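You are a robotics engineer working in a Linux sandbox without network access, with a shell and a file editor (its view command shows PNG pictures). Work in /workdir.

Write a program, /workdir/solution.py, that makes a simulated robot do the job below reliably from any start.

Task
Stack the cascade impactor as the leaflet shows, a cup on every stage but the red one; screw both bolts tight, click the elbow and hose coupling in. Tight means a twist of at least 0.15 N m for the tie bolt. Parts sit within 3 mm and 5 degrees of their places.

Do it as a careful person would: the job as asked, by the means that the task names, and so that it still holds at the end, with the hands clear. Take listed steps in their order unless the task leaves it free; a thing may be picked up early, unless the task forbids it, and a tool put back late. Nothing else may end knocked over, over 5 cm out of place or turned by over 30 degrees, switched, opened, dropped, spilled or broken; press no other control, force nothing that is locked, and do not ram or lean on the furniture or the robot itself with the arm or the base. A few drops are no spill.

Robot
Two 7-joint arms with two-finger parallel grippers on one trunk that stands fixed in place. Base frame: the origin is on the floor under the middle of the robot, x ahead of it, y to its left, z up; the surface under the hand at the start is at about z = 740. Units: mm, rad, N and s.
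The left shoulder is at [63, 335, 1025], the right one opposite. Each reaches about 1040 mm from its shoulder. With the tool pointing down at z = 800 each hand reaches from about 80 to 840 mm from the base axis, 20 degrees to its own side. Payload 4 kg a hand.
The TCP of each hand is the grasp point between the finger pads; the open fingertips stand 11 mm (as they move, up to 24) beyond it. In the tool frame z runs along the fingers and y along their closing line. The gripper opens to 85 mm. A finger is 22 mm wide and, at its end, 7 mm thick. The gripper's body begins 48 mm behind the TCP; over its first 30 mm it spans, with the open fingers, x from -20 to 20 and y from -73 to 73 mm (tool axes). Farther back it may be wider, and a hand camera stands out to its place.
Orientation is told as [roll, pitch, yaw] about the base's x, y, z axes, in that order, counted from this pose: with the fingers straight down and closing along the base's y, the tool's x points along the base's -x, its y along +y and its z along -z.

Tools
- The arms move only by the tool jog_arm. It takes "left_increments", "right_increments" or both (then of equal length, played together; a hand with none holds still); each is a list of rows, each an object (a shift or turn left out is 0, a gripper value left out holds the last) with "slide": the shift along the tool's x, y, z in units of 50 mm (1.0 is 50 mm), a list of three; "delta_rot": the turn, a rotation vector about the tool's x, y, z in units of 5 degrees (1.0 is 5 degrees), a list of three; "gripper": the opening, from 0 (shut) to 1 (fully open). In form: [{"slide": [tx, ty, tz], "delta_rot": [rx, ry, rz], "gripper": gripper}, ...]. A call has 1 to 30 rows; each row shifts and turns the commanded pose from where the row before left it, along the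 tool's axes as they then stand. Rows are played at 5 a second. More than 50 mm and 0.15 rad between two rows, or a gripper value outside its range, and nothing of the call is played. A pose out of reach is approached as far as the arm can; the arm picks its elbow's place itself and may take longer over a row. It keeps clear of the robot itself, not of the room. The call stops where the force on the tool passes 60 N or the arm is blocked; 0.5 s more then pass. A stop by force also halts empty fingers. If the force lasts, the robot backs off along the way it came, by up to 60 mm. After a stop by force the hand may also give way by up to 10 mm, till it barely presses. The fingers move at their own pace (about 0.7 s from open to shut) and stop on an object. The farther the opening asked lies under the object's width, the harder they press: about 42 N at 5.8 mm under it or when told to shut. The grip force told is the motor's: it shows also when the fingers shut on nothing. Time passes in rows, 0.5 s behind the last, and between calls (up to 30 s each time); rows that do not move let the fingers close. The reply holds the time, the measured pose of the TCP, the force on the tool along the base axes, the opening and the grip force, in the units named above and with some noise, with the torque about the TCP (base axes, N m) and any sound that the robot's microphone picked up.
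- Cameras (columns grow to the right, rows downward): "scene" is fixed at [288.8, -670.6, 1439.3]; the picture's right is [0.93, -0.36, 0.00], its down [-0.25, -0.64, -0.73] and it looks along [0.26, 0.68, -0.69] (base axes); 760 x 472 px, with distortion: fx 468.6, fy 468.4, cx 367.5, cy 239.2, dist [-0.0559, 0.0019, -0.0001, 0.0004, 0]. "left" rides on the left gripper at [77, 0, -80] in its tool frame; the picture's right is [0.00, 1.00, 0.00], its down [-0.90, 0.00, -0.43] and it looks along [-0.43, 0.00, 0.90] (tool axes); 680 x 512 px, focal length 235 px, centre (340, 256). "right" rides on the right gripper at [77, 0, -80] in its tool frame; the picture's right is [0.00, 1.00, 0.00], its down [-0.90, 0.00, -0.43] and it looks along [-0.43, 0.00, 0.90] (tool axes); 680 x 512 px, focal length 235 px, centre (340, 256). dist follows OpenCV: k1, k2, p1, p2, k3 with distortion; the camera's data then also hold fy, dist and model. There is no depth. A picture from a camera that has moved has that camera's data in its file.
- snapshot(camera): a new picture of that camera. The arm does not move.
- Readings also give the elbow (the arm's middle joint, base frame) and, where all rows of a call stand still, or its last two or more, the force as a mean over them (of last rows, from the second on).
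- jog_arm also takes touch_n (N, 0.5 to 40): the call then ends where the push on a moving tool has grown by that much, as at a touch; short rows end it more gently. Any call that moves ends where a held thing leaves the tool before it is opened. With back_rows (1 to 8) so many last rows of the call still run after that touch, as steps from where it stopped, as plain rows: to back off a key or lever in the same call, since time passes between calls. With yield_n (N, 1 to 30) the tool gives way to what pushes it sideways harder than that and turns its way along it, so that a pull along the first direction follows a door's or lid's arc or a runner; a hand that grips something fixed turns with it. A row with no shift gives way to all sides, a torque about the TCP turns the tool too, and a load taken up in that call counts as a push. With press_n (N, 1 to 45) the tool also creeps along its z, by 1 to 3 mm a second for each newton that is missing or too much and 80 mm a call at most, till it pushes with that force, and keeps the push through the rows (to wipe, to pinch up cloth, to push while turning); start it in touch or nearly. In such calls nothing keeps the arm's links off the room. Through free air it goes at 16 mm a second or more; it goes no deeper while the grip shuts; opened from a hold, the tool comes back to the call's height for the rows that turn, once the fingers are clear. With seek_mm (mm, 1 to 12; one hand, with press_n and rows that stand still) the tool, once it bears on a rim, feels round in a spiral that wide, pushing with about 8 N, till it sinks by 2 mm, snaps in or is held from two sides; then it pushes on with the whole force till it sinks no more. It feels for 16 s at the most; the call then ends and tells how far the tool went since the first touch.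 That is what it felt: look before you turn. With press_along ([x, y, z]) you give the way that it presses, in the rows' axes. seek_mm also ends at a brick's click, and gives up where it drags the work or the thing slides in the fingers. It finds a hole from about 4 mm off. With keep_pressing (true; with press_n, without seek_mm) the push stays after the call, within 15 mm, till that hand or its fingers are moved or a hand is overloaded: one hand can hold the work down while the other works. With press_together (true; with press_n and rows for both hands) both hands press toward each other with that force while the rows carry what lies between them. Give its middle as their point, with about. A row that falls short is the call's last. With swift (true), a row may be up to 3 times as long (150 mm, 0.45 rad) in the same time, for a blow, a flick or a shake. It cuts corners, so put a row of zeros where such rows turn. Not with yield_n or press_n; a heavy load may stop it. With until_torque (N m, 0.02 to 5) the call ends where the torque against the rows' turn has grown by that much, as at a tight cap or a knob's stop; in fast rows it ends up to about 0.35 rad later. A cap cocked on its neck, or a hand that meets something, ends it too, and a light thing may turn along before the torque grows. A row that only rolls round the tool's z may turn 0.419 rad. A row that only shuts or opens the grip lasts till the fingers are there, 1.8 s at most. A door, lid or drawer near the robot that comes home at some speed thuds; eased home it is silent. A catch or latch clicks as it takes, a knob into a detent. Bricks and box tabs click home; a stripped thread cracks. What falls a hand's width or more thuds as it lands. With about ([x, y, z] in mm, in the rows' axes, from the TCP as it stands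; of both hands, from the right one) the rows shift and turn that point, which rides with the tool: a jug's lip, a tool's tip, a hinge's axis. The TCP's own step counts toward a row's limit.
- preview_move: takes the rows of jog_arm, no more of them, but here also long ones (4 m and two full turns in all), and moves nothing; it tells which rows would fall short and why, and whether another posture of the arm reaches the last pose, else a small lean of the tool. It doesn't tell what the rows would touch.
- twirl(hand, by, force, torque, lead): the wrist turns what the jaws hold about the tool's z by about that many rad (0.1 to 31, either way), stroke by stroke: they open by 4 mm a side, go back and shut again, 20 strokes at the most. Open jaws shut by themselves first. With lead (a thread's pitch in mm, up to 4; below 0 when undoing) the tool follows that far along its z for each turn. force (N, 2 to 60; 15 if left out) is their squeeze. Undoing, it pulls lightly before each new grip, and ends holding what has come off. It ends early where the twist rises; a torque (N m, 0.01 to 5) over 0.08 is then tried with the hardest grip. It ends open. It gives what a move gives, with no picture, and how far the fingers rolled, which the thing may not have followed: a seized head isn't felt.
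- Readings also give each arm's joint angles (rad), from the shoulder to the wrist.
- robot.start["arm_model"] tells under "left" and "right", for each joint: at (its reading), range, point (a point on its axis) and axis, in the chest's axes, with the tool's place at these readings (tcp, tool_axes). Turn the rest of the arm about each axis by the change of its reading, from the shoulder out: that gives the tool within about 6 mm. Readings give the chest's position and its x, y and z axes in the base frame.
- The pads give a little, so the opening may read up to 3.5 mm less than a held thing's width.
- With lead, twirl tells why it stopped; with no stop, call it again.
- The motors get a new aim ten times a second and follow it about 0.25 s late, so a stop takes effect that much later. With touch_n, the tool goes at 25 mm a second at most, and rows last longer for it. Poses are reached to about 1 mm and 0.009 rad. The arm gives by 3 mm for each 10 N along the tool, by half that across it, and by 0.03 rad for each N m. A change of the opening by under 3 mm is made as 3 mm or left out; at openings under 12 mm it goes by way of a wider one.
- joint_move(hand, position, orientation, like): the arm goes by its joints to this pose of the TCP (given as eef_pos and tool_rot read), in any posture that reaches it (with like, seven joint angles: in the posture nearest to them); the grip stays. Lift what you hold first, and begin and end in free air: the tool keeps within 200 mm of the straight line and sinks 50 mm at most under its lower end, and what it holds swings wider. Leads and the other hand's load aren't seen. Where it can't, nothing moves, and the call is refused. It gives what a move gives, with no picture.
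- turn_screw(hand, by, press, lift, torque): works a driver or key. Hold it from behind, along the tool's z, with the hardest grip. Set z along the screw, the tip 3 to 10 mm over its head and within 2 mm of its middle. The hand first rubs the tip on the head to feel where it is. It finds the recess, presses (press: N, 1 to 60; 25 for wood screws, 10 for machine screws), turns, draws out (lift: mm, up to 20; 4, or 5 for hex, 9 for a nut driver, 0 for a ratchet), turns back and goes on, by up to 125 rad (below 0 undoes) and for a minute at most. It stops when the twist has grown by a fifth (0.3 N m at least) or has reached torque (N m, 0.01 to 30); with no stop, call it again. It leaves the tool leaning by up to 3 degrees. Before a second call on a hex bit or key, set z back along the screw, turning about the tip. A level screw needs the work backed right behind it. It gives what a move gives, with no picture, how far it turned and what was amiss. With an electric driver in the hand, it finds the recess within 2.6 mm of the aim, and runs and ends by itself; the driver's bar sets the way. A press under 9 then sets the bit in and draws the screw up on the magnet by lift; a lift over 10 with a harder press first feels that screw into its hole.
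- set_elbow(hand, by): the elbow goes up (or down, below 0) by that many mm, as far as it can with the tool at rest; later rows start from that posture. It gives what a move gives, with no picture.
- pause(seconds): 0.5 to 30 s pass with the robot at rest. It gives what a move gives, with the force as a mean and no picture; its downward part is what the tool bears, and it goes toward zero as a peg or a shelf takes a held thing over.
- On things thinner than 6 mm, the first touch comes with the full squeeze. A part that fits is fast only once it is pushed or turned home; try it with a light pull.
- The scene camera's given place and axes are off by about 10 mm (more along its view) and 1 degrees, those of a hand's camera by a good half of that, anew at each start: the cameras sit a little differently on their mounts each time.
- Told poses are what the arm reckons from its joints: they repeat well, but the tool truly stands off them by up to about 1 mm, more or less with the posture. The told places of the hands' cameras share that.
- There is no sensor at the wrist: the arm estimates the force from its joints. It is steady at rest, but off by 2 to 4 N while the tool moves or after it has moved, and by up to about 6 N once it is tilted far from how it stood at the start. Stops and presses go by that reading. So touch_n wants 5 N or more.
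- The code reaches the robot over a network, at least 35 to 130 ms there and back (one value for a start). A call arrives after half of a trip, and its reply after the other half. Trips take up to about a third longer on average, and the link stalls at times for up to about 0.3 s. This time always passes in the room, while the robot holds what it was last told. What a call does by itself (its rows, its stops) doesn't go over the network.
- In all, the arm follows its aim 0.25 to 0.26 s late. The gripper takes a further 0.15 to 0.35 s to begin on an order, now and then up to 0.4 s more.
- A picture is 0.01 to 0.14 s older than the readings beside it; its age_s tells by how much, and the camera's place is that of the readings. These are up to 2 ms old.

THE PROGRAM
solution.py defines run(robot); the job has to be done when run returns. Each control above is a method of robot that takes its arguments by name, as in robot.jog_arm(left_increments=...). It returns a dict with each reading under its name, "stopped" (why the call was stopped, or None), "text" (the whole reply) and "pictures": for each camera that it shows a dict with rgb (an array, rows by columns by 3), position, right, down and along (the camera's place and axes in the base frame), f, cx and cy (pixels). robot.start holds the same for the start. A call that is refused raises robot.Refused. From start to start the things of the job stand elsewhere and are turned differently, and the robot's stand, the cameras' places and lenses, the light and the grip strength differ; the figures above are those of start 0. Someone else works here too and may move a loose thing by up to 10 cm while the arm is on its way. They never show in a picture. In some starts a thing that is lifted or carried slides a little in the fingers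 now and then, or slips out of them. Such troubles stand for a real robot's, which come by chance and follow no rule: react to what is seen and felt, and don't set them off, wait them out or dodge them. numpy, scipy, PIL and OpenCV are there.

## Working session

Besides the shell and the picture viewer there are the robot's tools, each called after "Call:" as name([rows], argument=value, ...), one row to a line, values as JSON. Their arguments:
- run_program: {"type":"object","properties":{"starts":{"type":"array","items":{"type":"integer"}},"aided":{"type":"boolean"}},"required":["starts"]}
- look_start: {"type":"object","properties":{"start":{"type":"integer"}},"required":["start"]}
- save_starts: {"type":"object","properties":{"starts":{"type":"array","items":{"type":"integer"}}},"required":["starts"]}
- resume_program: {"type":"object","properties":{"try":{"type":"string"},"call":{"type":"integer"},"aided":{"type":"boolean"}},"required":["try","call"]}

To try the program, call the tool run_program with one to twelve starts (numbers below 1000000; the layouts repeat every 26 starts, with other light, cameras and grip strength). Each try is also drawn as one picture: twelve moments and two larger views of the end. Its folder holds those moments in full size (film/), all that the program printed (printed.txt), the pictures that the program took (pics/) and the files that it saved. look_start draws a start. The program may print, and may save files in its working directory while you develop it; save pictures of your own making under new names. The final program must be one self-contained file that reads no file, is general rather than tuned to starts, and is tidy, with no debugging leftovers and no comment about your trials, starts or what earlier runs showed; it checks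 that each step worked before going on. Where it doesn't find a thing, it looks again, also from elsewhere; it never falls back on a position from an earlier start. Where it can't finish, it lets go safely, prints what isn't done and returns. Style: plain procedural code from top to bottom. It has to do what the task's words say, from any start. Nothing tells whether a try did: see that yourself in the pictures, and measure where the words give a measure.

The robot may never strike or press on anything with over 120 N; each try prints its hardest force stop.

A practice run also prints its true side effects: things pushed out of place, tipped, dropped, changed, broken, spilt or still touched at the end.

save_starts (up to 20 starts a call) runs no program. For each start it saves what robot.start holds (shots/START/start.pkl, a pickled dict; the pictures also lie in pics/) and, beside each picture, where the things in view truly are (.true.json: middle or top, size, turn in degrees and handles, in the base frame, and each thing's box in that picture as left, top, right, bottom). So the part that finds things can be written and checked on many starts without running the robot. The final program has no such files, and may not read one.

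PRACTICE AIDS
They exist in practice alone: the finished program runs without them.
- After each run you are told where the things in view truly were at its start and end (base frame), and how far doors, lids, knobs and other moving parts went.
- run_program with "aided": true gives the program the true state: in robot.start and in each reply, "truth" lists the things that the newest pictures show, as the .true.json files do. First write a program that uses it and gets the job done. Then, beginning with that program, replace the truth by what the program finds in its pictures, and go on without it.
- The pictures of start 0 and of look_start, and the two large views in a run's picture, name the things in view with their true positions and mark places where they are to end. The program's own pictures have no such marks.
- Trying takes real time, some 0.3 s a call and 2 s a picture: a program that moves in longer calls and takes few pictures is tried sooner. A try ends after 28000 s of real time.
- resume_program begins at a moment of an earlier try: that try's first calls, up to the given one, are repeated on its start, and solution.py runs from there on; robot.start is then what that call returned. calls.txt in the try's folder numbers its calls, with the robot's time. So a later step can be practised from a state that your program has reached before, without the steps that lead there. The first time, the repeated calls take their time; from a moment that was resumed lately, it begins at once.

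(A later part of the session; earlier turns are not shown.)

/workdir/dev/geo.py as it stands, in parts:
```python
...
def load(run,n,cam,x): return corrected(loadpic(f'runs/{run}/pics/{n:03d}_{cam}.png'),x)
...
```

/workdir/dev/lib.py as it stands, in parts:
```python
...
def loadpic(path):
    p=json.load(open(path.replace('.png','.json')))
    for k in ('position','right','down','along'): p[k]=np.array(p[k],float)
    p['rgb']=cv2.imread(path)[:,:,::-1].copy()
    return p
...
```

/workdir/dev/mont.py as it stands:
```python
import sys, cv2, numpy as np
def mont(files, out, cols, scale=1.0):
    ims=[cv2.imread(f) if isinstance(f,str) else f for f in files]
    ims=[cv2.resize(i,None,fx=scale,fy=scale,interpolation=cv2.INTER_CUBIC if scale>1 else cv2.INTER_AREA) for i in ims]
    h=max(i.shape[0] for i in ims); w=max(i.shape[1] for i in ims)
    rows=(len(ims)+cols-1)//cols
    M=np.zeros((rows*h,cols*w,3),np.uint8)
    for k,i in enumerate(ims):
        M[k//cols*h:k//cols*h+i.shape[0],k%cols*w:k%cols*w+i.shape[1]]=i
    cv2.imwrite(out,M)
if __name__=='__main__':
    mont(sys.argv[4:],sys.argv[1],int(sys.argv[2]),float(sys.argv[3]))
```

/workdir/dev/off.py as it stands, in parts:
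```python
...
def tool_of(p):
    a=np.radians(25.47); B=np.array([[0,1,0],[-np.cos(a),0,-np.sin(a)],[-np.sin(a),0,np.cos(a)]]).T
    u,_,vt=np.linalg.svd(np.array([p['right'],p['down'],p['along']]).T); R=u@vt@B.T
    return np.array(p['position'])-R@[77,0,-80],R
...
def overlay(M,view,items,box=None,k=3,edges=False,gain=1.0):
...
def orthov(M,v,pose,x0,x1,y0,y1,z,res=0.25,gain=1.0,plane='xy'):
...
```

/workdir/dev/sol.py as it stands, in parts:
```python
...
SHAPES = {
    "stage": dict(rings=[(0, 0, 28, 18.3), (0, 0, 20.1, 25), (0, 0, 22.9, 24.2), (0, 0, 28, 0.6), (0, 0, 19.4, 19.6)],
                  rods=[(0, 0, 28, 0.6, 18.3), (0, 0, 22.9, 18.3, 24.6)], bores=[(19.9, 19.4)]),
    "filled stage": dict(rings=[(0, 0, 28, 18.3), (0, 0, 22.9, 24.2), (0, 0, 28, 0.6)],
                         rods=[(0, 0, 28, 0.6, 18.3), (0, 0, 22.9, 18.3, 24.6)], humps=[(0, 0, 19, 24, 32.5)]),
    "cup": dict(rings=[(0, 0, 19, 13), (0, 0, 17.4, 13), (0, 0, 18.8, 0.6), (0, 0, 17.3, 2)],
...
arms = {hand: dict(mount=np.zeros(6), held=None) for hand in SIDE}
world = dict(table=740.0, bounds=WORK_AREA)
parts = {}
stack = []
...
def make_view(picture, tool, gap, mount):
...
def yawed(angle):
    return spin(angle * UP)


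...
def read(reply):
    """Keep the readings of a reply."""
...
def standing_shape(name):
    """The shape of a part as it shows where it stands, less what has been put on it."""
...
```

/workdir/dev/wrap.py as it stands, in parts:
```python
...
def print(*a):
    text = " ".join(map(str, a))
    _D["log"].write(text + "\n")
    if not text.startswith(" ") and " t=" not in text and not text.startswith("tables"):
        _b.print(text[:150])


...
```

Call:
run_program(starts=[1,2,3,4,12,13,19,22], aided=true)

```text
start 1: the program ran to its end; ended at 819 s after 449 calls; force stops 0; side effects: none; picture: runs/019_start1/film.png
truly, at the start (base frame, mm): black filter stage middle [606.0, 68.0, 753.0], turned -27.0 degrees; collection cup middle [480.0, -408.0, 746.0], turned -15.0 degrees; purple jet stage middle [621.0, 312.0, 753.0], turned -161.0 degrees; collection cup middle [460.0, -237.0, 746.0], turned -168.0 degrees; blue jet stage middle [709.0, 287.0, 753.0], turned 4.0 degrees; collection cup middle [581.0, -388.0, 746.0], turned -22.0 degrees; green jet stage middle [489.0, 150.0, 753.0], turned -114.0 degrees; collection cup middle [472.0, 5.0, 746.0], turned -72.0 degrees; yellow jet stage middle [742.0, 154.0, 753.0], turned 172.0 degrees; collection cup middle [566.0, -277.0, 746.0], turned -41.0 degrees; orange jet stage middle [524.0, -143.0, 753.0], turned 88.0 degrees; collection cup middle [863.0, -337.0, 746.0], turned 12.0 degrees; red jet stage middle [608.0, 177.0, 753.0], turned -63.0 degrees; inlet cone middle [765.0, -107.0, 769.0], turned 76.0 degrees; tie bolt middle [668.0, -217.0, 838.0], turned -85.0 degrees; tie bolt middle [674.0, -277.0, 838.0], turned -85.0 degrees
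truly, at the end (base frame, mm): black filter stage middle [650.0, -70.0, 783.0], turned -18.0 degrees; purple jet stage middle [650.0, -70.0, 802.0], turned 139.0 degrees; collection cup middle [460.0, -237.0, 746.0], turned -168.0 degrees; blue jet stage middle [650.0, -70.0, 821.0], turned -27.0 degrees; green jet stage middle [650.0, -70.0, 840.0], turned -54.0 degrees; collection cup middle [650.0, -70.0, 873.0], turned -88.0 degrees; yellow jet stage middle [650.0, -70.0, 859.0], turned 157.0 degrees; orange jet stage middle [524.0, -143.0, 753.0], turned 88.0 degrees; red jet stage middle [608.0, 177.0, 753.0], turned -63.0 degrees; inlet cone middle [765.0, -107.0, 769.0], turned 76.0 degrees; tie bolt middle [668.0, -217.0, 838.0], turned -85.0 degrees; tie bolt middle [674.0, -277.0, 838.0], turned -85.0 degrees; throat elbow middle [671.0, -387.0, 808.0], turned -85.0 degrees; hose coupling middle [678.0, -332.0, 795.0], turned -85.0 degrees; parts holder middle [676.0, -302.0, 762.0], turned -85.0 degrees
the fingers did not close on black; trying again
orange does not stay where it is seen; trying again
orange does not stay where it is seen; trying again
orange does not stay where it is seen; trying again
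orange does not stay where it is seen; trying again
orange does not stay where it is seen; trying again
orange does not stay where it is seen; trying again
Stopped: orange could not be put in its place. Not done: orange, cup, red, cone, bolt 1, bolt 2, tighten bolt 1, tighten bolt 2, elbow, coupling.
clock 818.8 real 1128 cpu 96

start 2: the program ran to its end; ended at 1557 s after 575 calls; force stops 0; side effects: none; picture: runs/019_start2/film.png
truly, at the start (base frame, mm): black filter stage middle [545.0, 184.0, 753.0], turned -151.0 degrees; collection cup middle [605.0, -183.0, 746.0], turned -5.0 degrees; purple jet stage middle [780.0, -26.0, 753.0], turned -39.0 degrees; collection cup middle [465.0, 131.0, 746.0], turned -100.0 degrees; blue jet stage middle [645.0, 306.0, 753.0], turned -109.0 degrees; collection cup middle [470.0, -360.0, 746.0], turned -12.0 degrees; green jet stage middle [547.0, 95.0, 753.0], turned 80.0 degrees; collection cup middle [692.0, -393.0, 746.0], turned -98.0 degrees; yellow jet stage middle [650.0, 396.0, 753.0], turned -65.0 degrees; collection cup middle [503.0, -150.0, 746.0], turned -180.0 degrees; orange jet stage middle [532.0, 404.0, 753.0], turned -108.0 degrees; collection cup middle [562.0, -253.0, 746.0], turned 64.0 degrees; red jet stage middle [468.0, 42.0, 753.0], turned 96.0 degrees; inlet cone middle [775.0, 252.0, 769.0], turned 30.0 degrees; tie bolt middle [724.0, -148.0, 838.0], turned -94.0 degrees; tie bolt middle [719.0, -208.0, 838.0], turned -94.0 degrees
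truly, at the end (base frame, mm): black filter stage middle [651.0, 30.0, 782.0], turned 179.0 degrees; purple jet stage middle [651.0, 31.0, 802.0], turned -24.0 degrees; blue jet stage middle [651.0, 30.0, 821.0], turned 176.0 degrees; green jet stage middle [651.0, 30.0, 840.0], turned 49.0 degrees; yellow jet stage middle [651.0, 31.0, 859.0], turned -110.0 degrees; orange jet stage middle [651.0, 30.0, 878.0], turned -108.0 degrees; red jet stage middle [650.0, 30.0, 897.0], turned 95.0 degrees; tie bolt middle [650.0, -16.0, 855.0], turned -74.0 degrees; throat elbow middle [638.0, 30.0, 984.0], turned -90.0 degrees; hose coupling middle [620.0, -11.0, 766.0], turned -47.0 degrees; basket tube middle [650.0, -500.0, 787.0], turned -90.0 degrees; parts holder middle [717.0, -233.0, 762.0], turned -95.0 degrees; top plate middle [520.0, -590.0, 753.0], turned -78.0 degrees
cup 2 slipped out of the fingers; trying again
coupling is not seen in its place; trying again
coupling does not stay where it is seen; trying again
coupling does not stay where it is seen; trying again
coupling does not stay where it is seen; trying again
coupling does not stay where it is seen; trying again
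coupling does not stay where it is seen; trying again
Stopped: coupling could not be put in its place. Not done: coupling.
clock 1556.8 real 2656 cpu 122

start 3: the program ran to its end; ended at 1271 s after 395 calls; force stops 0; side effects: none; picture: runs/019_start3/film.png
truly, at the start (base frame, mm): black filter stage middle [559.0, 135.0, 753.0], turned 60.0 degrees; collection cup middle [548.0, -171.0, 746.0], turned 38.0 degrees; purple jet stage middle [464.0, 69.0, 753.0], turned -116.0 degrees; collection cup middle [479.0, -335.0, 746.0], turned -164.0 degrees; blue jet stage middle [429.0, 232.0, 753.0], turned -29.0 degrees; collection cup middle [460.0, -236.0, 746.0], turned 87.0 degrees; green jet stage middle [790.0, -8.0, 753.0], turned 36.0 degrees; collection cup middle [621.0, -142.0, 746.0], turned 165.0 degrees; yellow jet stage middle [508.0, -42.0, 753.0], turned -142.0 degrees; collection cup middle [771.0, -85.0, 746.0], turned 2.0 degrees; orange jet stage middle [805.0, 263.0, 753.0], turned 99.0 degrees; collection cup middle [552.0, -325.0, 746.0], turned -17.0 degrees; red jet stage middle [657.0, 215.0, 753.0], turned -156.0 degrees; inlet cone middle [794.0, 122.0, 769.0], turned -64.0 degrees; tie bolt middle [713.0, -199.0, 838.0], turned -87.0 degrees; tie bolt middle [716.0, -258.0, 838.0], turned -87.0 degrees
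truly, at the end (base frame, mm): black filter stage middle [649.0, -20.0, 782.0], turned 1.0 degrees; purple jet stage middle [649.0, -20.0, 802.0], turned -146.0 degrees; blue jet stage middle [650.0, -19.0, 821.0], turned 61.0 degrees; green jet stage middle [650.0, -19.0, 840.0], turned 7.0 degrees; yellow jet stage middle [650.0, -19.0, 859.0], turned -157.0 degrees; orange jet stage middle [650.0, -19.0, 878.0], turned 55.0 degrees; red jet stage middle [650.0, -20.0, 897.0], turned -171.0 degrees; inlet cone middle [650.0, -20.0, 932.0], turned -90.0 degrees; tie bolt middle [650.0, 26.0, 855.0], turned -105.0 degrees; tie bolt middle [650.0, -66.0, 855.0], turned -60.0 degrees; throat elbow middle [638.0, -20.0, 984.0], turned -90.0 degrees; hose coupling middle [718.0, -322.0, 793.0], turned -177.0 degrees; parts holder middle [717.0, -283.0, 762.0], turned -87.0 degrees
the right arm was stopped: stopped in row 15 (right hand): it sank and bears again, or is held from two sides; the commanded pose is now the measured 
coupling did not go into its place; trying again
the right arm was stopped: stopped in row 15 (right hand): it sank and bears again, or is held from two sides; the commanded pose is now the measured 
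the right arm was stopped: stopped in row 15 (right hand): it sank and bears again, or is held from two sides; the commanded pose is now the measured 
the right arm was stopped: stopped in row 15 (right hand): it sank and bears again, or is held from two sides; the commanded pose is now the measured 
the right arm was stopped: stopped in row 15 (right hand): it sank and bears again, or is held from two sides; the commanded pose is now the measured 
Stopped: coupling could not be put in its place. Not done: coupling.
clock 1270.6 real 2515 cpu 53

start 4: the program ran to its end; ended at 1294 s after 403 calls; force stops 0; side effects: none; picture: runs/019_start4/film.png
truly, at the start (base frame, mm): black filter stage middle [567.0, 383.0, 753.0], turned -142.0 degrees; collection cup middle [721.0, -479.0, 746.0], turned 73.0 degrees; purple jet stage middle [663.0, 108.0, 753.0], turned -178.0 degrees; collection cup middle [557.0, -68.0, 746.0], turned 36.0 degrees; blue jet stage middle [598.0, 277.0, 753.0], turned -117.0 degrees; collection cup middle [538.0, -174.0, 746.0], turned 127.0 degrees; green jet stage middle [840.0, -184.0, 753.0], turned -75.0 degrees; collection cup middle [819.0, -416.0, 746.0], turned -121.0 degrees; yellow jet stage middle [809.0, 138.0, 753.0], turned -21.0 degrees; collection cup middle [562.0, -464.0, 746.0], turned -148.0 degrees; orange jet stage middle [550.0, 137.0, 753.0], turned -141.0 degrees; collection cup middle [531.0, -241.0, 746.0], turned -99.0 degrees; red jet stage middle [701.0, 215.0, 753.0], turned -91.0 degrees; inlet cone middle [823.0, 305.0, 769.0], turned 132.0 degrees; tie bolt middle [677.0, -237.0, 838.0], turned -75.0 degrees; tie bolt middle [693.0, -295.0, 838.0], turned -75.0 degrees
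truly, at the end (base frame, mm): black filter stage middle [701.0, -70.0, 782.0], turned 83.0 degrees; purple jet stage middle [701.0, -70.0, 802.0], turned -179.0 degrees; blue jet stage middle [702.0, -70.0, 821.0], turned 168.0 degrees; green jet stage middle [702.0, -69.0, 840.0], turned -60.0 degrees; yellow jet stage middle [702.0, -70.0, 859.0], turned -37.0 degrees; orange jet stage middle [701.0, -70.0, 878.0], turned 144.0 degrees; red jet stage middle [701.0, -70.0, 897.0], turned -76.0 degrees; inlet cone middle [701.0, -71.0, 932.0], turned 90.0 degrees; tie bolt middle [700.0, -24.0, 855.0], turned -15.0 degrees; tie bolt middle [700.0, -116.0, 855.0], turned -45.0 degrees; throat elbow middle [689.0, -71.0, 984.0], turned -90.0 degrees; hose coupling middle [716.0, -361.0, 793.0], turned -164.0 degrees; parts holder middle [700.0, -319.0, 762.0], turned -75.0 degrees
coupling did not go into its place; trying again
coupling did not go into its place; trying again
the right arm was stopped: stopped in row 15 (right hand): it sank and bears again, or is held from two sides; the commanded pose is now the measured 
the right arm was stopped: stopped in row 15 (right hand): it sank and bears again, or is held from two sides; the commanded pose is now the measured 
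coupling did not go into its place; trying again
coupling did not go into its place; trying again
Stopped: coupling could not be put in its place. Not done: coupling.
clock 1293.7 real 2533 cpu 54

start 12: the program ran to its end; ended at 1379 s after 500 calls; force stops 0; side effects: none; picture: runs/019_start12/film.png
truly, at the start (base frame, mm): black filter stage middle [493.0, 217.0, 753.0], turned -136.0 degrees; collection cup middle [769.0, -62.0, 746.0], turned -109.0 degrees; purple jet stage middle [664.0, 106.0, 753.0], turned -91.0 degrees; collection cup middle [483.0, -196.0, 746.0], turned 86.0 degrees; blue jet stage middle [616.0, 188.0, 753.0], turned 28.0 degrees; collection cup middle [577.0, -238.0, 746.0], turned -62.0 degrees; green jet stage middle [576.0, 79.0, 753.0], turned 43.0 degrees; collection cup middle [490.0, -309.0, 746.0], turned 171.0 degrees; yellow jet stage middle [645.0, 312.0, 753.0], turned 15.0 degrees; collection cup middle [581.0, -314.0, 746.0], turned 129.0 degrees; orange jet stage middle [522.0, -57.0, 753.0], turned -6.0 degrees; collection cup middle [561.0, -445.0, 746.0], turned -62.0 degrees; red jet stage middle [800.0, 213.0, 753.0], turned -89.0 degrees; inlet cone middle [791.0, 66.0, 769.0], turned 82.0 degrees; tie bolt middle [700.0, -227.0, 838.0], turned -80.0 degrees; tie bolt middle [710.0, -286.0, 838.0], turned -80.0 degrees
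truly, at the end (base frame, mm): black filter stage middle [651.0, -70.0, 782.0], turned -105.0 degrees; purple jet stage middle [651.0, -70.0, 802.0], turned -122.0 degrees; blue jet stage middle [652.0, -70.0, 821.0], turned -14.0 degrees; green jet stage middle [652.0, -70.0, 840.0], turned 43.0 degrees; yellow jet stage middle [652.0, -70.0, 859.0], turned -45.0 degrees; orange jet stage middle [651.0, -70.0, 878.0], turned -23.0 degrees; red jet stage middle [651.0, -70.0, 897.0], turned -90.0 degrees; inlet cone middle [650.0, -70.0, 932.0], turned 90.0 degrees; tie bolt middle [650.0, -24.0, 855.0], turned -150.0 degrees; tie bolt middle [650.0, -116.0, 855.0], turned -67.0 degrees; throat elbow middle [638.0, -70.0, 984.0], turned -90.0 degrees; hose coupling middle [613.0, -133.0, 780.0], turned -89.0 degrees; parts holder middle [714.0, -311.0, 762.0], turned -80.0 degrees
the fingers met something on the way down to black; trying again
cup 6 slipped out of the fingers; trying again
blue slipped out of the fingers; trying again
cup 3 slipped out of the fingers; trying again
the right arm was stopped: stopped in row 10 (right hand): it sank and bears again, or is held from two sides; the commanded pose is now the measured 
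coupling is not seen in its place; trying again
the right arm was stopped: stopped in row 15 (right hand): it sank and bears again, or is held from two sides; the commanded pose is now the measured 
coupling does not sit in its place; trying again
coupling does not stay where it is seen; trying again
coupling does not stay where it is seen; trying again
Stopped: coupling could not be put in its place. Not done: coupling.
clock 1379.4 real 2659 cpu 78

start 13: the program ran to its end; ended at 1311 s after 438 calls; force stops 0; side effects: none; picture: runs/019_start13/film.png
truly, at the start (base frame, mm): black filter stage middle [508.0, 378.0, 753.0], turned -29.0 degrees; collection cup middle [512.0, 51.0, 746.0], turned -137.0 degrees; purple jet stage middle [562.0, -64.0, 753.0], turned -166.0 degrees; collection cup middle [531.0, -243.0, 746.0], turned 79.0 degrees; blue jet stage middle [620.0, 427.0, 753.0], turned -141.0 degrees; collection cup middle [469.0, -154.0, 746.0], turned -30.0 degrees; green jet stage middle [569.0, 540.0, 753.0], turned -126.0 degrees; collection cup middle [787.0, 121.0, 746.0], turned 33.0 degrees; yellow jet stage middle [543.0, 195.0, 753.0], turned 169.0 degrees; collection cup middle [545.0, -329.0, 746.0], turned 158.0 degrees; orange jet stage middle [750.0, 354.0, 753.0], turned -172.0 degrees; collection cup middle [804.0, 19.0, 746.0], turned -74.0 degrees; red jet stage middle [471.0, 283.0, 753.0], turned -177.0 degrees; inlet cone middle [657.0, 241.0, 769.0], turned 38.0 degrees; tie bolt middle [695.0, -72.0, 838.0], turned -81.0 degrees; tie bolt middle [705.0, -131.0, 838.0], turned -81.0 degrees
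truly, at the end (base frame, mm): black filter stage middle [650.0, 80.0, 782.0], turned -119.0 degrees; purple jet stage middle [650.0, 81.0, 802.0], turned -151.0 degrees; blue jet stage middle [650.0, 80.0, 821.0], turned -176.0 degrees; green jet stage middle [650.0, 80.0, 840.0], turned 174.0 degrees; yellow jet stage middle [650.0, 80.0, 859.0], turned 107.0 degrees; orange jet stage middle [650.0, 80.0, 878.0], turned 173.0 degrees; red jet stage middle [650.0, 80.0, 897.0], turned 167.0 degrees; inlet cone middle [650.0, 79.0, 932.0], turned 90.0 degrees; tie bolt middle [650.0, 126.0, 855.0], turned -75.0 degrees; tie bolt middle [650.0, 34.0, 855.0], turned -75.0 degrees; throat elbow middle [639.0, 79.0, 984.0], turned -90.0 degrees; hose coupling middle [713.0, -182.0, 793.0], turned -172.0 degrees; basket tube middle [650.0, -450.0, 787.0], turned -90.0 degrees; top plate middle [520.0, -540.0, 753.0], turned -78.0 degrees; basket tube middle [650.0, -510.0, 787.0], turned -90.0 degrees; basket tube middle [710.0, -450.0, 787.0], turned -90.0 degrees
blue slipped out of the fingers; trying again
yellow slipped out of the fingers; trying again
coupling did not go into its place; trying again
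coupling did not go into its place; trying again
coupling did not go into its place; trying again
coupling did not go into its place; trying again
coupling did not go into its place; trying again
coupling did not go into its place; trying again
Stopped: coupling could not be put in its place. Not done: coupling.
clock 1311.3 real 2628 cpu 55

start 19: the program ran to its end; ended at 1285 s after 419 calls; force stops 0; side effects: none; picture: runs/019_start19/film.png
truly, at the start (base frame, mm): black filter stage middle [537.0, 238.0, 753.0], turned 3.0 degrees; collection cup middle [564.0, -527.0, 746.0], turned -162.0 degrees; purple jet stage middle [779.0, -72.0, 753.0], turned 145.0 degrees; collection cup middle [789.0, -212.0, 746.0], turned -25.0 degrees; blue jet stage middle [519.0, 350.0, 753.0], turned -139.0 degrees; collection cup middle [536.0, -306.0, 746.0], turned -137.0 degrees; green jet stage middle [582.0, 114.0, 753.0], turned -110.0 degrees; collection cup middle [515.0, -201.0, 746.0], turned -165.0 degrees; yellow jet stage middle [481.0, -106.0, 753.0], turned 129.0 degrees; collection cup middle [504.0, 84.0, 746.0], turned -96.0 degrees; orange jet stage middle [760.0, 287.0, 753.0], turned -58.0 degrees; collection cup middle [874.0, -374.0, 746.0], turned 69.0 degrees; red jet stage middle [650.0, 276.0, 753.0], turned 141.0 degrees; inlet cone middle [718.0, 132.0, 769.0], turned -26.0 degrees; tie bolt middle [687.0, -207.0, 838.0], turned -104.0 degrees; tie bolt middle [672.0, -265.0, 838.0], turned -104.0 degrees
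truly, at the end (base frame, mm): black filter stage middle [651.0, -70.0, 782.0], turned -117.0 degrees; purple jet stage middle [651.0, -69.0, 802.0], turned 154.0 degrees; blue jet stage middle [651.0, -70.0, 821.0], turned 116.0 degrees; green jet stage middle [651.0, -70.0, 840.0], turned -125.0 degrees; yellow jet stage middle [651.0, -70.0, 859.0], turned 129.0 degrees; orange jet stage middle [650.0, -70.0, 878.0], turned -88.0 degrees; red jet stage middle [650.0, -70.0, 897.0], turned 80.0 degrees; inlet cone middle [650.0, -70.0, 932.0], turned -90.0 degrees; tie bolt middle [650.0, -24.0, 855.0], turned -105.0 degrees; tie bolt middle [650.0, -116.0, 855.0], turned -75.0 degrees; throat elbow middle [638.0, -70.0, 984.0], turned -90.0 degrees; hose coupling middle [659.0, -319.0, 795.0], turned -104.0 degrees; parts holder middle [666.0, -289.0, 762.0], turned -104.0 degrees
purple slipped out of the fingers; trying again
cup 2 slipped out of the fingers; trying again
the right arm was stopped: stopped in row 15 (right hand): it sank and bears again, or is held from two sides; the commanded pose is now the measured 
coupling did not go into its place; trying again
coupling did not go into its place; trying again
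the right arm was stopped: stopped in row 15 (right hand): it sank and bears again, or is held from two sides; the commanded pose is now the measured 
the right arm was stopped: stopped in row 15 (right hand): it sank and bears again, or is held from two sides; the commanded pose is now the measured 
coupling did not go into its place; trying again
Stopped: coupling could not be put in its place. Not done: coupling.
clock 1285.5 real 2457 cpu 55

start 22: the program ran to its end; ended at 1215 s after 432 calls; force stops 0; side effects: none; picture: runs/019_start22/film.png
truly, at the start (base frame, mm): black filter stage middle [601.0, 404.0, 753.0], turned 41.0 degrees; collection cup middle [458.0, -254.0, 746.0], turned 162.0 degrees; purple jet stage middle [674.0, 177.0, 753.0], turned -153.0 degrees; collection cup middle [578.0, -117.0, 746.0], turned -131.0 degrees; blue jet stage middle [481.0, 392.0, 753.0], turned -13.0 degrees; collection cup middle [502.0, -415.0, 746.0], turned -1.0 degrees; green jet stage middle [471.0, -50.0, 753.0], turned 145.0 degrees; collection cup middle [439.0, -158.0, 746.0], turned -170.0 degrees; yellow jet stage middle [478.0, 104.0, 753.0], turned -99.0 degrees; collection cup middle [777.0, 36.0, 746.0], turned 175.0 degrees; orange jet stage middle [568.0, 177.0, 753.0], turned -128.0 degrees; collection cup middle [528.0, -196.0, 746.0], turned 42.0 degrees; red jet stage middle [485.0, 302.0, 753.0], turned 127.0 degrees; inlet cone middle [731.0, 356.0, 769.0], turned 17.0 degrees; tie bolt middle [700.0, -161.0, 838.0], turned -73.0 degrees; tie bolt middle [717.0, -219.0, 838.0], turned -73.0 degrees
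truly, at the end (base frame, mm): black filter stage middle [651.0, 30.0, 782.0], turned -63.0 degrees; purple jet stage middle [651.0, 30.0, 802.0], turned -152.0 degrees; blue jet stage middle [651.0, 31.0, 821.0], turned 3.0 degrees; green jet stage middle [651.0, 30.0, 840.0], turned 161.0 degrees; yellow jet stage middle [652.0, 30.0, 859.0], turned -129.0 degrees; orange jet stage middle [651.0, 30.0, 878.0], turned -143.0 degrees; red jet stage middle [650.0, 30.0, 897.0], turned 37.0 degrees; inlet cone middle [650.0, 30.0, 932.0], turned -90.0 degrees; tie bolt middle [650.0, -16.0, 855.0], turned -59.0 degrees; throat elbow middle [638.0, 30.0, 984.0], turned -90.0 degrees; hose coupling middle [619.0, -7.0, 764.0], turned -10.0 degrees; basket tube middle [650.0, -500.0, 787.0], turned -90.0 degrees; top plate middle [520.0, -590.0, 753.0], turned -78.0 degrees; parts holder middle [724.0, -243.0, 762.0], turned -73.0 degrees
cup 5 slipped out of the fingers; trying again
coupling is not seen in its place; trying again
coupling does not stay where it is seen; trying again
coupling does not stay where it is seen; trying again
coupling does not stay where it is seen; trying again
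coupling does not stay where it is seen; trying again
coupling does not stay where it is seen; trying again
Stopped: coupling could not be put in its place. Not done: coupling.
clock 1215.4 real 2190 cpu 76
```

```bash
cd /workdir; sed -n '/== step 17/,$p' runs/019_start4/log.txt | cut -c1-250 | head -82
```

```text
 == step 17 bolt 1 call 272 real 807 cpu 47
tighten bolt 1 t=571.8 right [698. -25. 965.] [25.9  5.5]
    [274] pic right gap 
    sight bolt 1 r=0.60 moved [-0.5  0.1  0. ] yaw -0.0 | true err [-0.7  0.  -0.2] at [700.0, -24.0, 861.0] tilt 0 yaw -15.0
      err [ 0.1 -0.  -0.1] [-1.  2. -0.] 
      err [-0.1  0.3 -0.2] [-1.  2. -0.] 
      err [ 0.2 -0.   0. ] [-1.  2. -0.] 
    end [ 0.2 -0.   0. ] [-1.3 -0.3 -0.5]
    [279] pic scene gap 
    twirl 15.359 6 None [ 0.7  0.1 -0.8] [-2.1 -1.1 -0.3] [0.1, -0.33, -0.03] [ 0.51  1.06  0.35  0.39 -0.3   1.62 -2.72] [[700.0, -24.0, 858.0], [700.0, -116.0, 861.0]]
    [281] pic scene gap 
    twirl 15.708 6 None [ 0.9  0.6 -2.2] [ 0.9 -0.6  2.6] [0.04, 0.14, 0.11] [ 0.51  1.06  0.3   0.39 -0.25  1.61 -2.75] [[700.0, -24.0, 856.0], [700.0, -116.0, 861.0]]
    [282] twirl the twist at the wrist rose to the torque asked for 
    [283] pic scene gap 
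    twirl 6.51 5 the twist at the wrist rose to the torque asked for [ 0.3 -0.3 -3. ] [-0.8 -2.4 -0.6] [0.22, -0.15, 0.07] [ 0.44  1.03 -0.04  0.45  0.04  1.56  0.04] [[700.0, -24.0, 855.0], [700.0, -116.0, 861.0]]
    [284] twirl the twist at the wrist rose to the torque asked for 
    [285] pic scene gap 
    twirl 0.017 2 the twist at the wrist rose to the torque asked for [ 0.6 -0.1 -2.8] [-1.  -0.8  1. ] [0.08, -0.22, 0.05] [ 0.44  1.03 -0.03  0.44  0.04  1.56  0.  ] [[700.0, -24.0, 855.0], [700.0, -116.0, 861.0]]
      err [-0.1  0.1  0. ] [0. 0. 0.] 
    [289] pic right gap 
    sight bolt 1 r=0.70 moved [-1.8 -1.  -5.1] yaw -0.0 | true err [-2.6 -1.  -5.3] at [700.0, -24.0, 855.0] tilt 0 yaw -15.0
 == step 18 bolt 2 call 289 real 1265 cpu 48
tighten bolt 2 t=783.0 right [ 700. -116.  965.] [18.9  0. ]
    [291] pic right gap 
    sight bolt 2 r=0.64 moved [-0.1  0.1  0. ] yaw -0.0 | true err [-0.5 -0.1 -0.2] at [700.0, -116.0, 861.0] tilt 0 yaw -45.0
      err [-0.4 -0.3  0.1] [ 1. -3. -0.] 
      err [-0.1 -0.4  0.3] [ 1. -3. -0.] 
      err [-0.4  0.3 -0.2] [ 1. -3. -0.] 
    end [-0.4  0.3 -0.2] [-1.7 -1.4  2. ]
    [296] pic scene gap 
    twirl 15.359 6 None [ 0.3 -0.2 -1.8] [-1.1 -0.4 -0.2] [0.03, -0.11, 0.01] [ 0.38  1.05  0.31  0.41 -0.27  1.71 -2.73] [[700.0, -24.0, 855.0], [700.0, -116.0, 859.0]]
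    [298] pic scene gap 
    twirl 15.708 6 None [ 0.   0.  -2.8] [-0.3 -0.1  1.1] [-0.04, -0.13, -0.04] [ 0.39  1.02  0.32  0.48 -0.28  1.66 -2.72] [[700.0, -24.0, 855.0], [700.0, -116.0, 856.0]]
    [299] twirl the twist at the wrist rose to the torque asked for 
    [300] pic scene gap 
    twirl 6.51 5 the twist at the wrist rose to the torque asked for [ 1.1 -0.5 -3.3] [-2.3 -1.9 -0.6] [0.16, -0.43, 0.01] [ 0.31  1.03 -0.03  0.44  0.02  1.66 -0.08] [[700.0, -24.0, 855.0], [700.0, -116.0, 855.0]]
    [301] twirl the twist at the wrist rose to the torque asked for 
    [302] pic scene gap 
    twirl 0.035 2 the twist at the wrist rose to the torque asked for [ 0.9 -0.3 -3.2] [-2.  -1.2  0.6] [0.13, -0.34, 0.0] [ 0.32  1.03  0.01  0.45 -0.01  1.66 -0.35] [[700.0, -24.0, 855.0], [700.0, -116.0, 855.0]]
      err [-0.5  0.1  0.4] [0. 0. 0.] 
    [306] pic right gap 
    sight bolt 2 r=0.70 moved [-0.9 -0.3 -2. ] yaw -0.0 | true err [-1.4 -0.4 -2.3] at [700.0, -116.0, 855.0] tilt 0 yaw -45.0
 == step 19 elbow call 306 real 1679 cpu 48
elbow t=993.9 right cost 1.7 at [ 719. -402.  846.] [16. 20.]
    [308] pic right gap 
    sight elbow r=0.56 moved [ 0.1 -0.2  0. ] yaw -0.4 | true err [12.3  2.8 -0.2] at [711.0, -404.0, 808.0] tilt 0 yaw -75.0
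      err [ 0.7  0.1 -0.3] [1. 3. 5.] 
      err [0.7 0.2 0.3] [1. 3. 5.] 
    end [0.7 0.2 0.3] [0.1 1.4 1.5]
    gap 28.0 q [-0.33  0.84 -0.28  1.34  0.1   0.67  0.37]
      err [0.6 0.2 0.8] [1. 3. 5.] 
  put cost 0.6 at [ 697.  -70. 1022.] [-0. 20.]
    [314] pic right gap 
    load steady* r=0.60 n=137 [ 0.  -0.1  0. ] [-0.  -0.   0.2] | true err [12.2 -0.2 -0.1] at [623.0, -70.0, 1008.0] tilt 0 yaw -90.0
    load slid r=0.65 n=137 [-0.5 -0.2 -0. ] [-0.   0.6  0.4] | true err [12.4 -0.1 -0.2] at [623.0, -70.0, 1008.0] tilt 0 yaw -90.0
    sight cone r=0.57 moved [-0.5  0.7  0. ] yaw -1.9 | true err [-0.   0.3 -0.2] at [700.0, -70.0, 932.0] tilt 0 yaw 90.0
      err [-0.2 -0.6  0.5] [-0. -3.  5.] 
      err [ 0.3 -0.1  0.7] [-0. -3.  5.] 
      err [-0.1  0.2  2.7] [ 1. -5.  5.] 
    end [-0.1  0.2  1.7] [0.5 0.3 6.6]
    [318] jog_arm  ['heard: snap']
    press 24 [ 1.6  0.1 -7.3] [-0.3 -1.2 20.9]
    pull 0.2 [ 1.9  1.4 -8.4]
      err [-1.5 -0.3  0.2] [0. 4. 0.] 
    [324] pic right gap 
    sight elbow r=0.51 moved [0.7 0.4 0. ] yaw 1.5 | true err [12.6  0.7 -0.7] at [688.0, -70.0, 984.0] tilt 0 yaw -90.0
 == step 20 coupling call 324 real 1754 cpu 49
coupling t=1032.3 right cost 15.9 at [ 708. -354.  816.] [-89. -25.]
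    [326] pic right gap 
    sight coupling r=0.48 moved [ 0.  -0.5  0. ] yaw 0.0 | true err [ 0.4 -0.6 -0.2] at [708.0, -348.0, 795.0] tilt 0 yaw -75.0
      err [-1.1  0.4 -0.3] [6. 3. 1.] 
      err [-1.5  0.2  0.1] [-1.  6.  2.] 
    end [-1.5  0.2  0.1] [-0.2 -1.4  2.2]
    gap 16.4 q [-0.25  1.11 -0.03  0.84 -0.4   1.33 -1.2 ]
      err [-1.2  0.2  0.8] [-1.  6.  2.] 
  put cost 9.9 at [ 662. -139.  798.] [-105.  -25.]
    [332] pic right gap 
    load steady* r=0.32 n=84 [ 0.1 -0.1 -0. ] [0. 0. 0.] | true err [ 0.4  0.  -0.4] at [662.0, -133.0, 802.0] tilt 2 yaw -90.0
    load slid r=0.41 n=85 [ 3.5  0.  -0.9] [-0.  -3.8 -0. ] | true err [ 0.8  2.1 -1.3] at [662.0, -133.0, 802.0] tilt 2 yaw -90.0
    sight base r=0.40 moved [1.8 1.2 0. ] yaw 0.3 | true err [ 2.4  1.4 -0.2] at [700.0, -70.0, 758.0] tilt 0 yaw -90.0
      err [-0.8 -0.3 -0.3] [-1.  5. -5.] 
      err [-0.5 -0.5  0.3] [-1.  5. -5.] 
```

```bash
cd /workdir && for s in 4 2 12 13; do echo "--- $s"; sed -n '/== step 20/,$p' runs/019_start$s/log.txt | grep -v "^      err\|load slid" | cut -c1-170 | sed 's/the commanded pose.*//' | head -24; done
```

```text
--- 4
 == step 20 coupling call 324 real 1754 cpu 49
coupling t=1032.3 right cost 15.9 at [ 708. -354.  816.] [-89. -25.]
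    [326] pic right gap 
    sight coupling r=0.48 moved [ 0.  -0.5  0. ] yaw 0.0 | true err [ 0.4 -0.6 -0.2] at [708.0, -348.0, 795.0] tilt 0 yaw -75.0
    end [-1.5  0.2  0.1] [-0.2 -1.4  2.2]
    gap 16.4 q [-0.25  1.11 -0.03  0.84 -0.4   1.33 -1.2 ]
  put cost 9.9 at [ 662. -139.  798.] [-105.  -25.]
    [332] pic right gap 
    load steady* r=0.32 n=84 [ 0.1 -0.1 -0. ] [0. 0. 0.] | true err [ 0.4  0.  -0.4] at [662.0, -133.0, 802.0] tilt 2 yaw -90.0
    sight base r=0.40 moved [1.8 1.2 0. ] yaw 0.3 | true err [ 2.4  1.4 -0.2] at [700.0, -70.0, 758.0] tilt 0 yaw -90.0
    [335] jog_arm stopped in row 6 (right hand): the force on the tool changed by as much as was asked; 
    end [-0.1  0.4  8.9] [ 0.6 -1.1  1.4]
    press 24 [1.5 2.6 5.8] [-5.4 -1.5 24. ]
    press 36 [ 2.7  3.  -4.3] [-9.3 -1.5 37.1]
    press 36 [-4.4  2.4 -5.6] [ -9.7 -12.   12.4]
    pull 3.9 [0.5 1.3 0.1]
coupling did not go into its place; trying again
  put cost 10.7 at [ 664. -138.  798.] [-105.  -25.]
    [344] pic right gap 
    load steady* r=0.21 n=83 [ 0.1 -0.   0. ] [0. 0. 0.] | true err [  0.4   0.3 -13.3] at [665.0, -133.0, 814.0] tilt 9 yaw -90.0
    sight base r=0.40 moved [0.3 0.4 0. ] yaw -0.1 | true err [ 2.7  1.8 -0.2] at [700.0, -70.0, 758.0] tilt 0 yaw -90.0
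    end [ 0.   0.  -1.4] [-1.6 -0.5  1.3]
    press 24 [ 0.5 -0.5 -4.6] [-8.3 -4.3 24.4]
    press 36 [ 0.5 -0.5 -4.7] [-12.9  -5.9  36.2]
--- 2
 == step 20 coupling call 336 real 1876 cpu 49
coupling t=1027.1 right cost 16.4 at [ 714. -258.  816.] [100. -25.]
    [338] pic right gap 
    sight coupling r=0.46 moved [ 0.7 -1.3  0. ] yaw -0.0 | true err [ 0.7 -2.  -0. ] at [715.0, -263.0, 795.0] tilt 0 yaw -94.0
    end [-1.6  0.2 -0.7] [ 1.2 -1.7 -0.8]
    gap 16.5 q [ 0.27  1.09 -0.09  0.88  0.54  1.28  1.25]
  put cost 10.4 at [611. -39. 797.] [-105.  -25.]
    [345] pic right gap 
    load steady* r=0.28 n=86 [-0.5 -0.  -0. ] [0. 0. 0.] | true err [ 0.6  1.  -0.5] at [610.0, -35.0, 801.0] tilt 3 yaw 61.0
    sight base r=0.40 moved [4.4 1.3 0. ] yaw 0.2 | true err [ 4.   1.6 -0. ] at [650.0, 30.0, 758.0] tilt 0 yaw -90.0
    [348] jog_arm stopped in row 6 (right hand): the force on the tool changed by as much as was asked; 
    end [-1.2 -0.3  8.6] [-0.8  1.6  1.3]
    press 24 [-0.5  3.7  6.6] [-7.1 -1.  24.2]
    press 36 [ -0.4  10.1 -14.8] [-10.5   2.9  37.2]
    press 36 [  3.5  18.3 -14.3] [-4.4  2.6  3.9]
    pull 1.0 [-2.9  4.4 -1.1]
    [357] pic right gap 
    sight coupling r=0.24 moved [-0.3  0.4  0. ] yaw 0.0 
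coupling is not seen in its place; trying again
    resync right [ 1.2 -6.4 -4.2] [-0.011  0.005 -0.01 ]
coupling t=1089.7 left cost 16.3 at [613. -36. 798.] [-135.  -25.]
    way cost 340 [[620.6, -26.8, 878.3, -1.8, -0.44], [373.02, -285.68, 1040.0, -0.9, -0.22], [380.0, -290.0, 1040.0, 0.0, 0.0], [380.0, -290.0, 1040.0, 0.0, 0.0]]
    [363] pic left gap 
    sight coupling r=0.25 moved [-6.6  2.6  0. ] yaw 0.0 
--- 12
 == step 20 coupling call 366 real 1996 cpu 51
coupling t=1073.8 right cost 16.0 at [ 719. -347.  815.] [-95. -25.]
    [368] pic right gap 
    sight coupling r=0.43 moved [-0.4  2.4  0. ] yaw -0.0 | true err [-0.4  1.8 -0.7] at [720.0, -340.0, 795.0] tilt 0 yaw -80.0
    end [-0.9 -0.5 -0.6] [ 3.2  0.2 -3.2]
    gap 16.4 q [-0.22  1.09  0.01  0.88 -0.47  1.27 -1.28]
  put cost 9.8 at [ 611. -140.  797.] [-105.  -25.]
    [374] pic right gap 
    load steady* r=0.40 n=83 [0.9 0.5 0. ] [0. 0. 0.] | true err [ 0.5  3.  -0.8] at [611.0, -137.0, 801.0] tilt 1 yaw -90.0
    sight base r=0.38 moved [2.6 5.  0. ] yaw 0.4 | true err [ 2.6  4.6 -0.7] at [650.0, -70.0, 758.0] tilt 0 yaw -90.0
    [377] jog_arm stopped in row 6 (right hand): the force on the tool changed by as much as was asked; 
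    end [-0.4 -1.1  8.7] [ 1.9 -0.6 -1.3]
    press 24 [ 0.1 -0.9  7.9] [-6.2 -4.1 24.7]
    press 36 [-0.   1.   2.5] [-10.   -2.   35.7]
    [380] jog_arm stopped in row 10 (right hand): it sank and bears again, or is held from two sides; 
the right arm was stopped: stopped in row 10 (right hand): it sank and bears again, or is held from two sides; 
  put cost 11.6 at [ 614. -137.  797.] [-105.  -25.]
    [382] pic right gap 
    load steady r=0.17 n=86 [ 0.8 -0.2  0. ] [0. 0. 0.] | true err [ 1.3  3.7 -6.3] at [615.0, -133.0, 806.0] tilt 9 yaw -90.0
    sight base r=0.38 moved [ 0.1 -0.5  0. ] yaw -0.1 | true err [ 2.7  4.1 -0.7] at [650.0, -70.0, 758.0] tilt 0 yaw -90.0
  put cost 13.6 at [ 613. -140.  791.] [-105.  -31.]
    [384] pic right gap 
    load steady* r=0.44 n=80 [ 0. -0.  0.] [0. 0. 0.] | true err [ 1.1  5.3 -1.4] at [615.0, -135.0, 801.0] tilt 2 yaw -90.0
    sight base r=0.38 moved [-0.4  0.9  0. ] yaw 0.1 | true err [ 2.3  5.  -0.7] at [650.0, -70.0, 758.0] tilt 0 yaw -90.0
--- 13
 == step 20 coupling call 351 real 1929 cpu 50
coupling t=1057.1 right cost 16.6 at [ 715. -192.  816.] [-81. -25.]
    [353] pic right gap 
    sight coupling r=0.50 moved [0.1 1.4 0. ] yaw 0.0 | true err [ 0.3  1.5 -0. ] at [714.0, -186.0, 795.0] tilt 0 yaw -81.0
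    end [-0.8 -0.6 -0.1] [-0.3 -0.3  0.5]
    gap 16.8 q [ 0.12  1.14  0.32  0.79 -0.73  1.4  -1.19]
  put cost 10.3 at [611.  10. 798.] [-105.  -25.]
    [359] pic right gap 
    load steady* r=0.42 n=88 [ 0.6 -0.1 -0. ] [0. 0. 0.] | true err [0.5 1.7 0. ] at [611.0, 15.0, 801.0] tilt 0 yaw -105.0
    sight base r=0.36 moved [4.1 4.3 0. ] yaw -0.3 | true err [ 3.8  4.2 -0. ] at [650.0, 80.0, 758.0] tilt 0 yaw -90.0
    [362] jog_arm stopped in row 6 (right hand): the force on the tool changed by as much as was asked; 
    end [ 0.  -0.5  9.2] [ 0.4 -1.3  0. ]
    press 24 [1.6 1.4 8.7] [-5.1 -4.6 23. ]
    press 36 [  1.6  10.8 -15.5] [-4.8  3.6 35.9]
    press 36 [  0.6  21.4 -15.2] [-4.3 -2.9  8.3]
    pull 2.9 [-2.4 -1.6 -2.3]
coupling did not go into its place; trying again
  put cost 12.2 at [614.  14. 798.] [-105.  -25.]
    [371] pic right gap 
    load steady* r=0.19 n=85 [ 1.3 -0.1  0. ] [0. 0. 0.] | true err [-0.8 -4.1 -9.6] at [619.0, 26.0, 810.0] tilt 89 yaw 169.0
    sight base r=0.35 moved [-0.1 -0.1  0. ] yaw 0.0 | true err [ 3.7  4.2 -0. ] at [650.0, 80.0, 758.0] tilt 0 yaw -90.0
    end [ 0.  -0.2 -1.5] [-1.1 -0.9 -0.3]
    press 24 [ 0.5 -0.2 -4.4] [-9.5 -6.3 24.4]
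    press 36 [ 0.6 -0.3 -4.5] [-13.6  -9.1  35.7]
```

```bash
cd /workdir && cat > dev/t5.py <<'EOF'
from off import *
import sol as M
ims=[]
for s,n1,n2 in ((13,353,359),(12,368,374)):
    run=f'019_start{s}'; st=pickle.load(open(f'/workdir/runs/{run}/state_20.pkl','rb'))
    M.parts.update(st['parts']); M.stack[:]=st['stack']; M.world.update(st['world'])
    for n,gap in ((n1,36),(n2,16.5)):
        f=glob.glob(f'/workdir/runs/{run}/pics/{n:03d}_*.png')
        print(f, sorted(os.listdir(f'/workdir/runs/{run}/pics'))[-40::2] if not f else '')
EOF
cd dev; python t5.py; cat ../runs/019_start13/calls.txt | sed -n '350,360p'; ls ../runs/019_start13/pics/*.png | tail -16 | xargs -n1 basename | tr '\n' ' '
```

```text
['/workdir/runs/019_start13/pics/353_scene.png'] 
[] ['356_scene.json', '358_scene.json', '362_left.json', '364_left.json', '370_scene.json', '373_scene.json', '375_scene.json', '377_scene.json', '381_left.json', '385_right.json', '391_right.json', '401_right.json', '403_right.json', '410_right.json', '422_right.json', '435_right.json', '447_right.json', '460_right.json', '462_right.json', '475_right.json']
['/workdir/runs/019_start12/pics/368_scene.png'] 
['/workdir/runs/019_start12/pics/374_scene.png'] 
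350 1057.1 s jog_arm
351 1057.2 s snapshot
352 1062.2 s jog_arm
353 1062.2 s snapshot
354 1064.3 s jog_arm
355 1067.7 s jog_arm
356 1069.5 s jog_arm
357 1070.9 s jog_arm
358 1074.8 s jog_arm
359 1074.9 s snapshot
360 1076.7 s jog_arm
370_scene.png 373_scene.png 375_scene.png 377_scene.png 381_left.png 385_right.png 391_right.png 401_right.png 403_right.png 410_right.png 422_right.png 435_right.png 447_right.png 460_right.png 462_right.png 475_right.png 
```

```bash
cd /workdir && cat >> dev/off.py <<'EOF'
import re
def picfile(run,call):
    calls=[int(m) for m in re.findall(r'\[(\d+)\] pic',open(f'/workdir/runs/{run}/log.txt').read())]
    fs=[f for f in sorted(glob.glob(f'/workdir/runs/{run}/pics/*.png')) if '/000_' not in f]
    return fs[calls.index(call)]
def restore(M,run,step):
    st=pickle.load(open(f'/workdir/runs/{run}/state_{step:02d}.pkl','rb'))
    M.parts.clear(); M.parts.update(st['parts']); M.stack[:]=st['stack']; M.world.update(st['world']); M.world['truth']=[]
    for h in M.SIDE: M.arms[h].update(st['arms'][h])
def cview(M,run,call,gap):
    f=picfile(run,call); h='left' if 'left' in f else 'right'
    p=loadpic(f); return M.make_view(p,tool_of(p),gap,M.arms[h]['mount'])
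EOF
cat > dev/t5.py <<'EOF'
from off import *
import sol as M
ims=[]
for s,n1,n2 in ((13,353,359),(12,368,374)):
    run=f'019_start{s}'; restore(M,run,20)
    v=cview(M,run,n1,36); ims.append(v['rgb'][:,:,::-1].copy()); ims.append(overlay(M,v,[(M.SHAPES['coupling'],M.parts['coupling'])],k=512))
    v=cview(M,run,n2,16.5); ims.append(overlay(M,v,[(M.standing_shape('base'),M.parts['base'])],box=(120,60,560,400),k=1.5))
mont(ims,'/workdir/view/a.png',3,0.95)
EOF
cd dev; python t5.py
```

```text
(no output)
```

View /workdir/view/a.png

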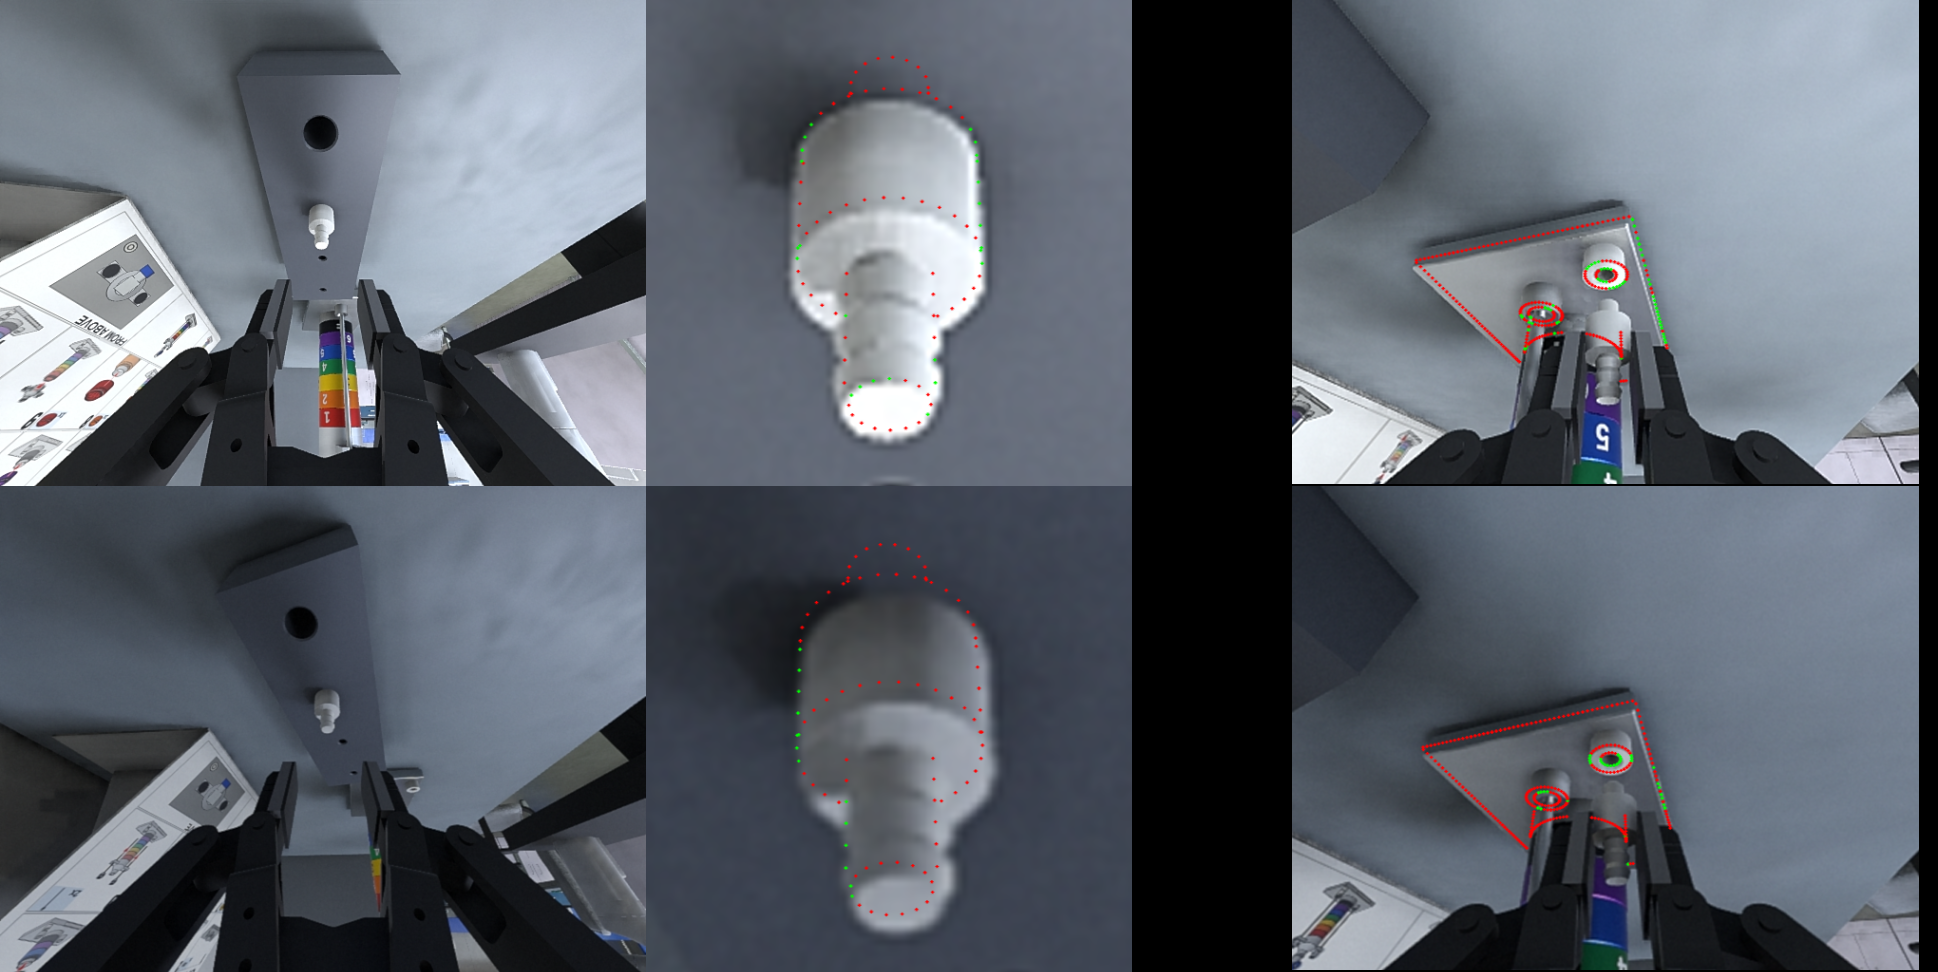

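```bash
cd /workdir && cat > dev/t5.py <<'EOF'
from off import *
import sol as M
ims=[]
def calls(run):
    t=open(f'/workdir/runs/{run}/log.txt').read().split('== step 20')[1]
    c=[int(m) for m in re.findall(r'\[(\d+)\] pic',t)]
    at=[np.array(eval(m)) for m in re.findall(r' at (\[[^\]]*,[^\]]*\]) tilt',t)]
    return c,at
for s in (13,4,19):
    run=f'019_start{s}'; restore(M,run,20); c,at=calls(run); print(c[:2],at[:4])
    v=cview(M,run,c[0],36); h=np.arctan2(*(v['eye']-at[0])[1::-1])
    ims.append(orthov(M,v,(at[0]-[0,0,20],M.yawed(h+np.pi/2)),-20,20,-10,60,0,0.1,1.0,'xz'))
    v=cview(M,run,c[1],16.5); base=(np.array([at[3][0],at[3][1],740.]),np.eye(3))
    ims.append(orthov(M,v,base,-60,-10,-95,-35,28,0.1,1.0,'xy'))
mont(ims,'/workdir/view/a.png',6,0.66)
EOF
cd dev; python t5.py
```

```text
[353, 359] [array([ 714., -186.,  795.]), array([611.,  15., 801.]), array([611.,  15., 801.]), array([650.,  80., 758.])]
[326, 332] [array([ 708., -348.,  795.]), array([ 662., -133.,  802.]), array([ 662., -133.,  802.]), array([700., -70., 758.])]
[348, 354] [array([ 659., -319.,  795.]), array([ 613., -133.,  802.]), array([ 613., -133.,  802.]), array([650., -70., 758.])]
```

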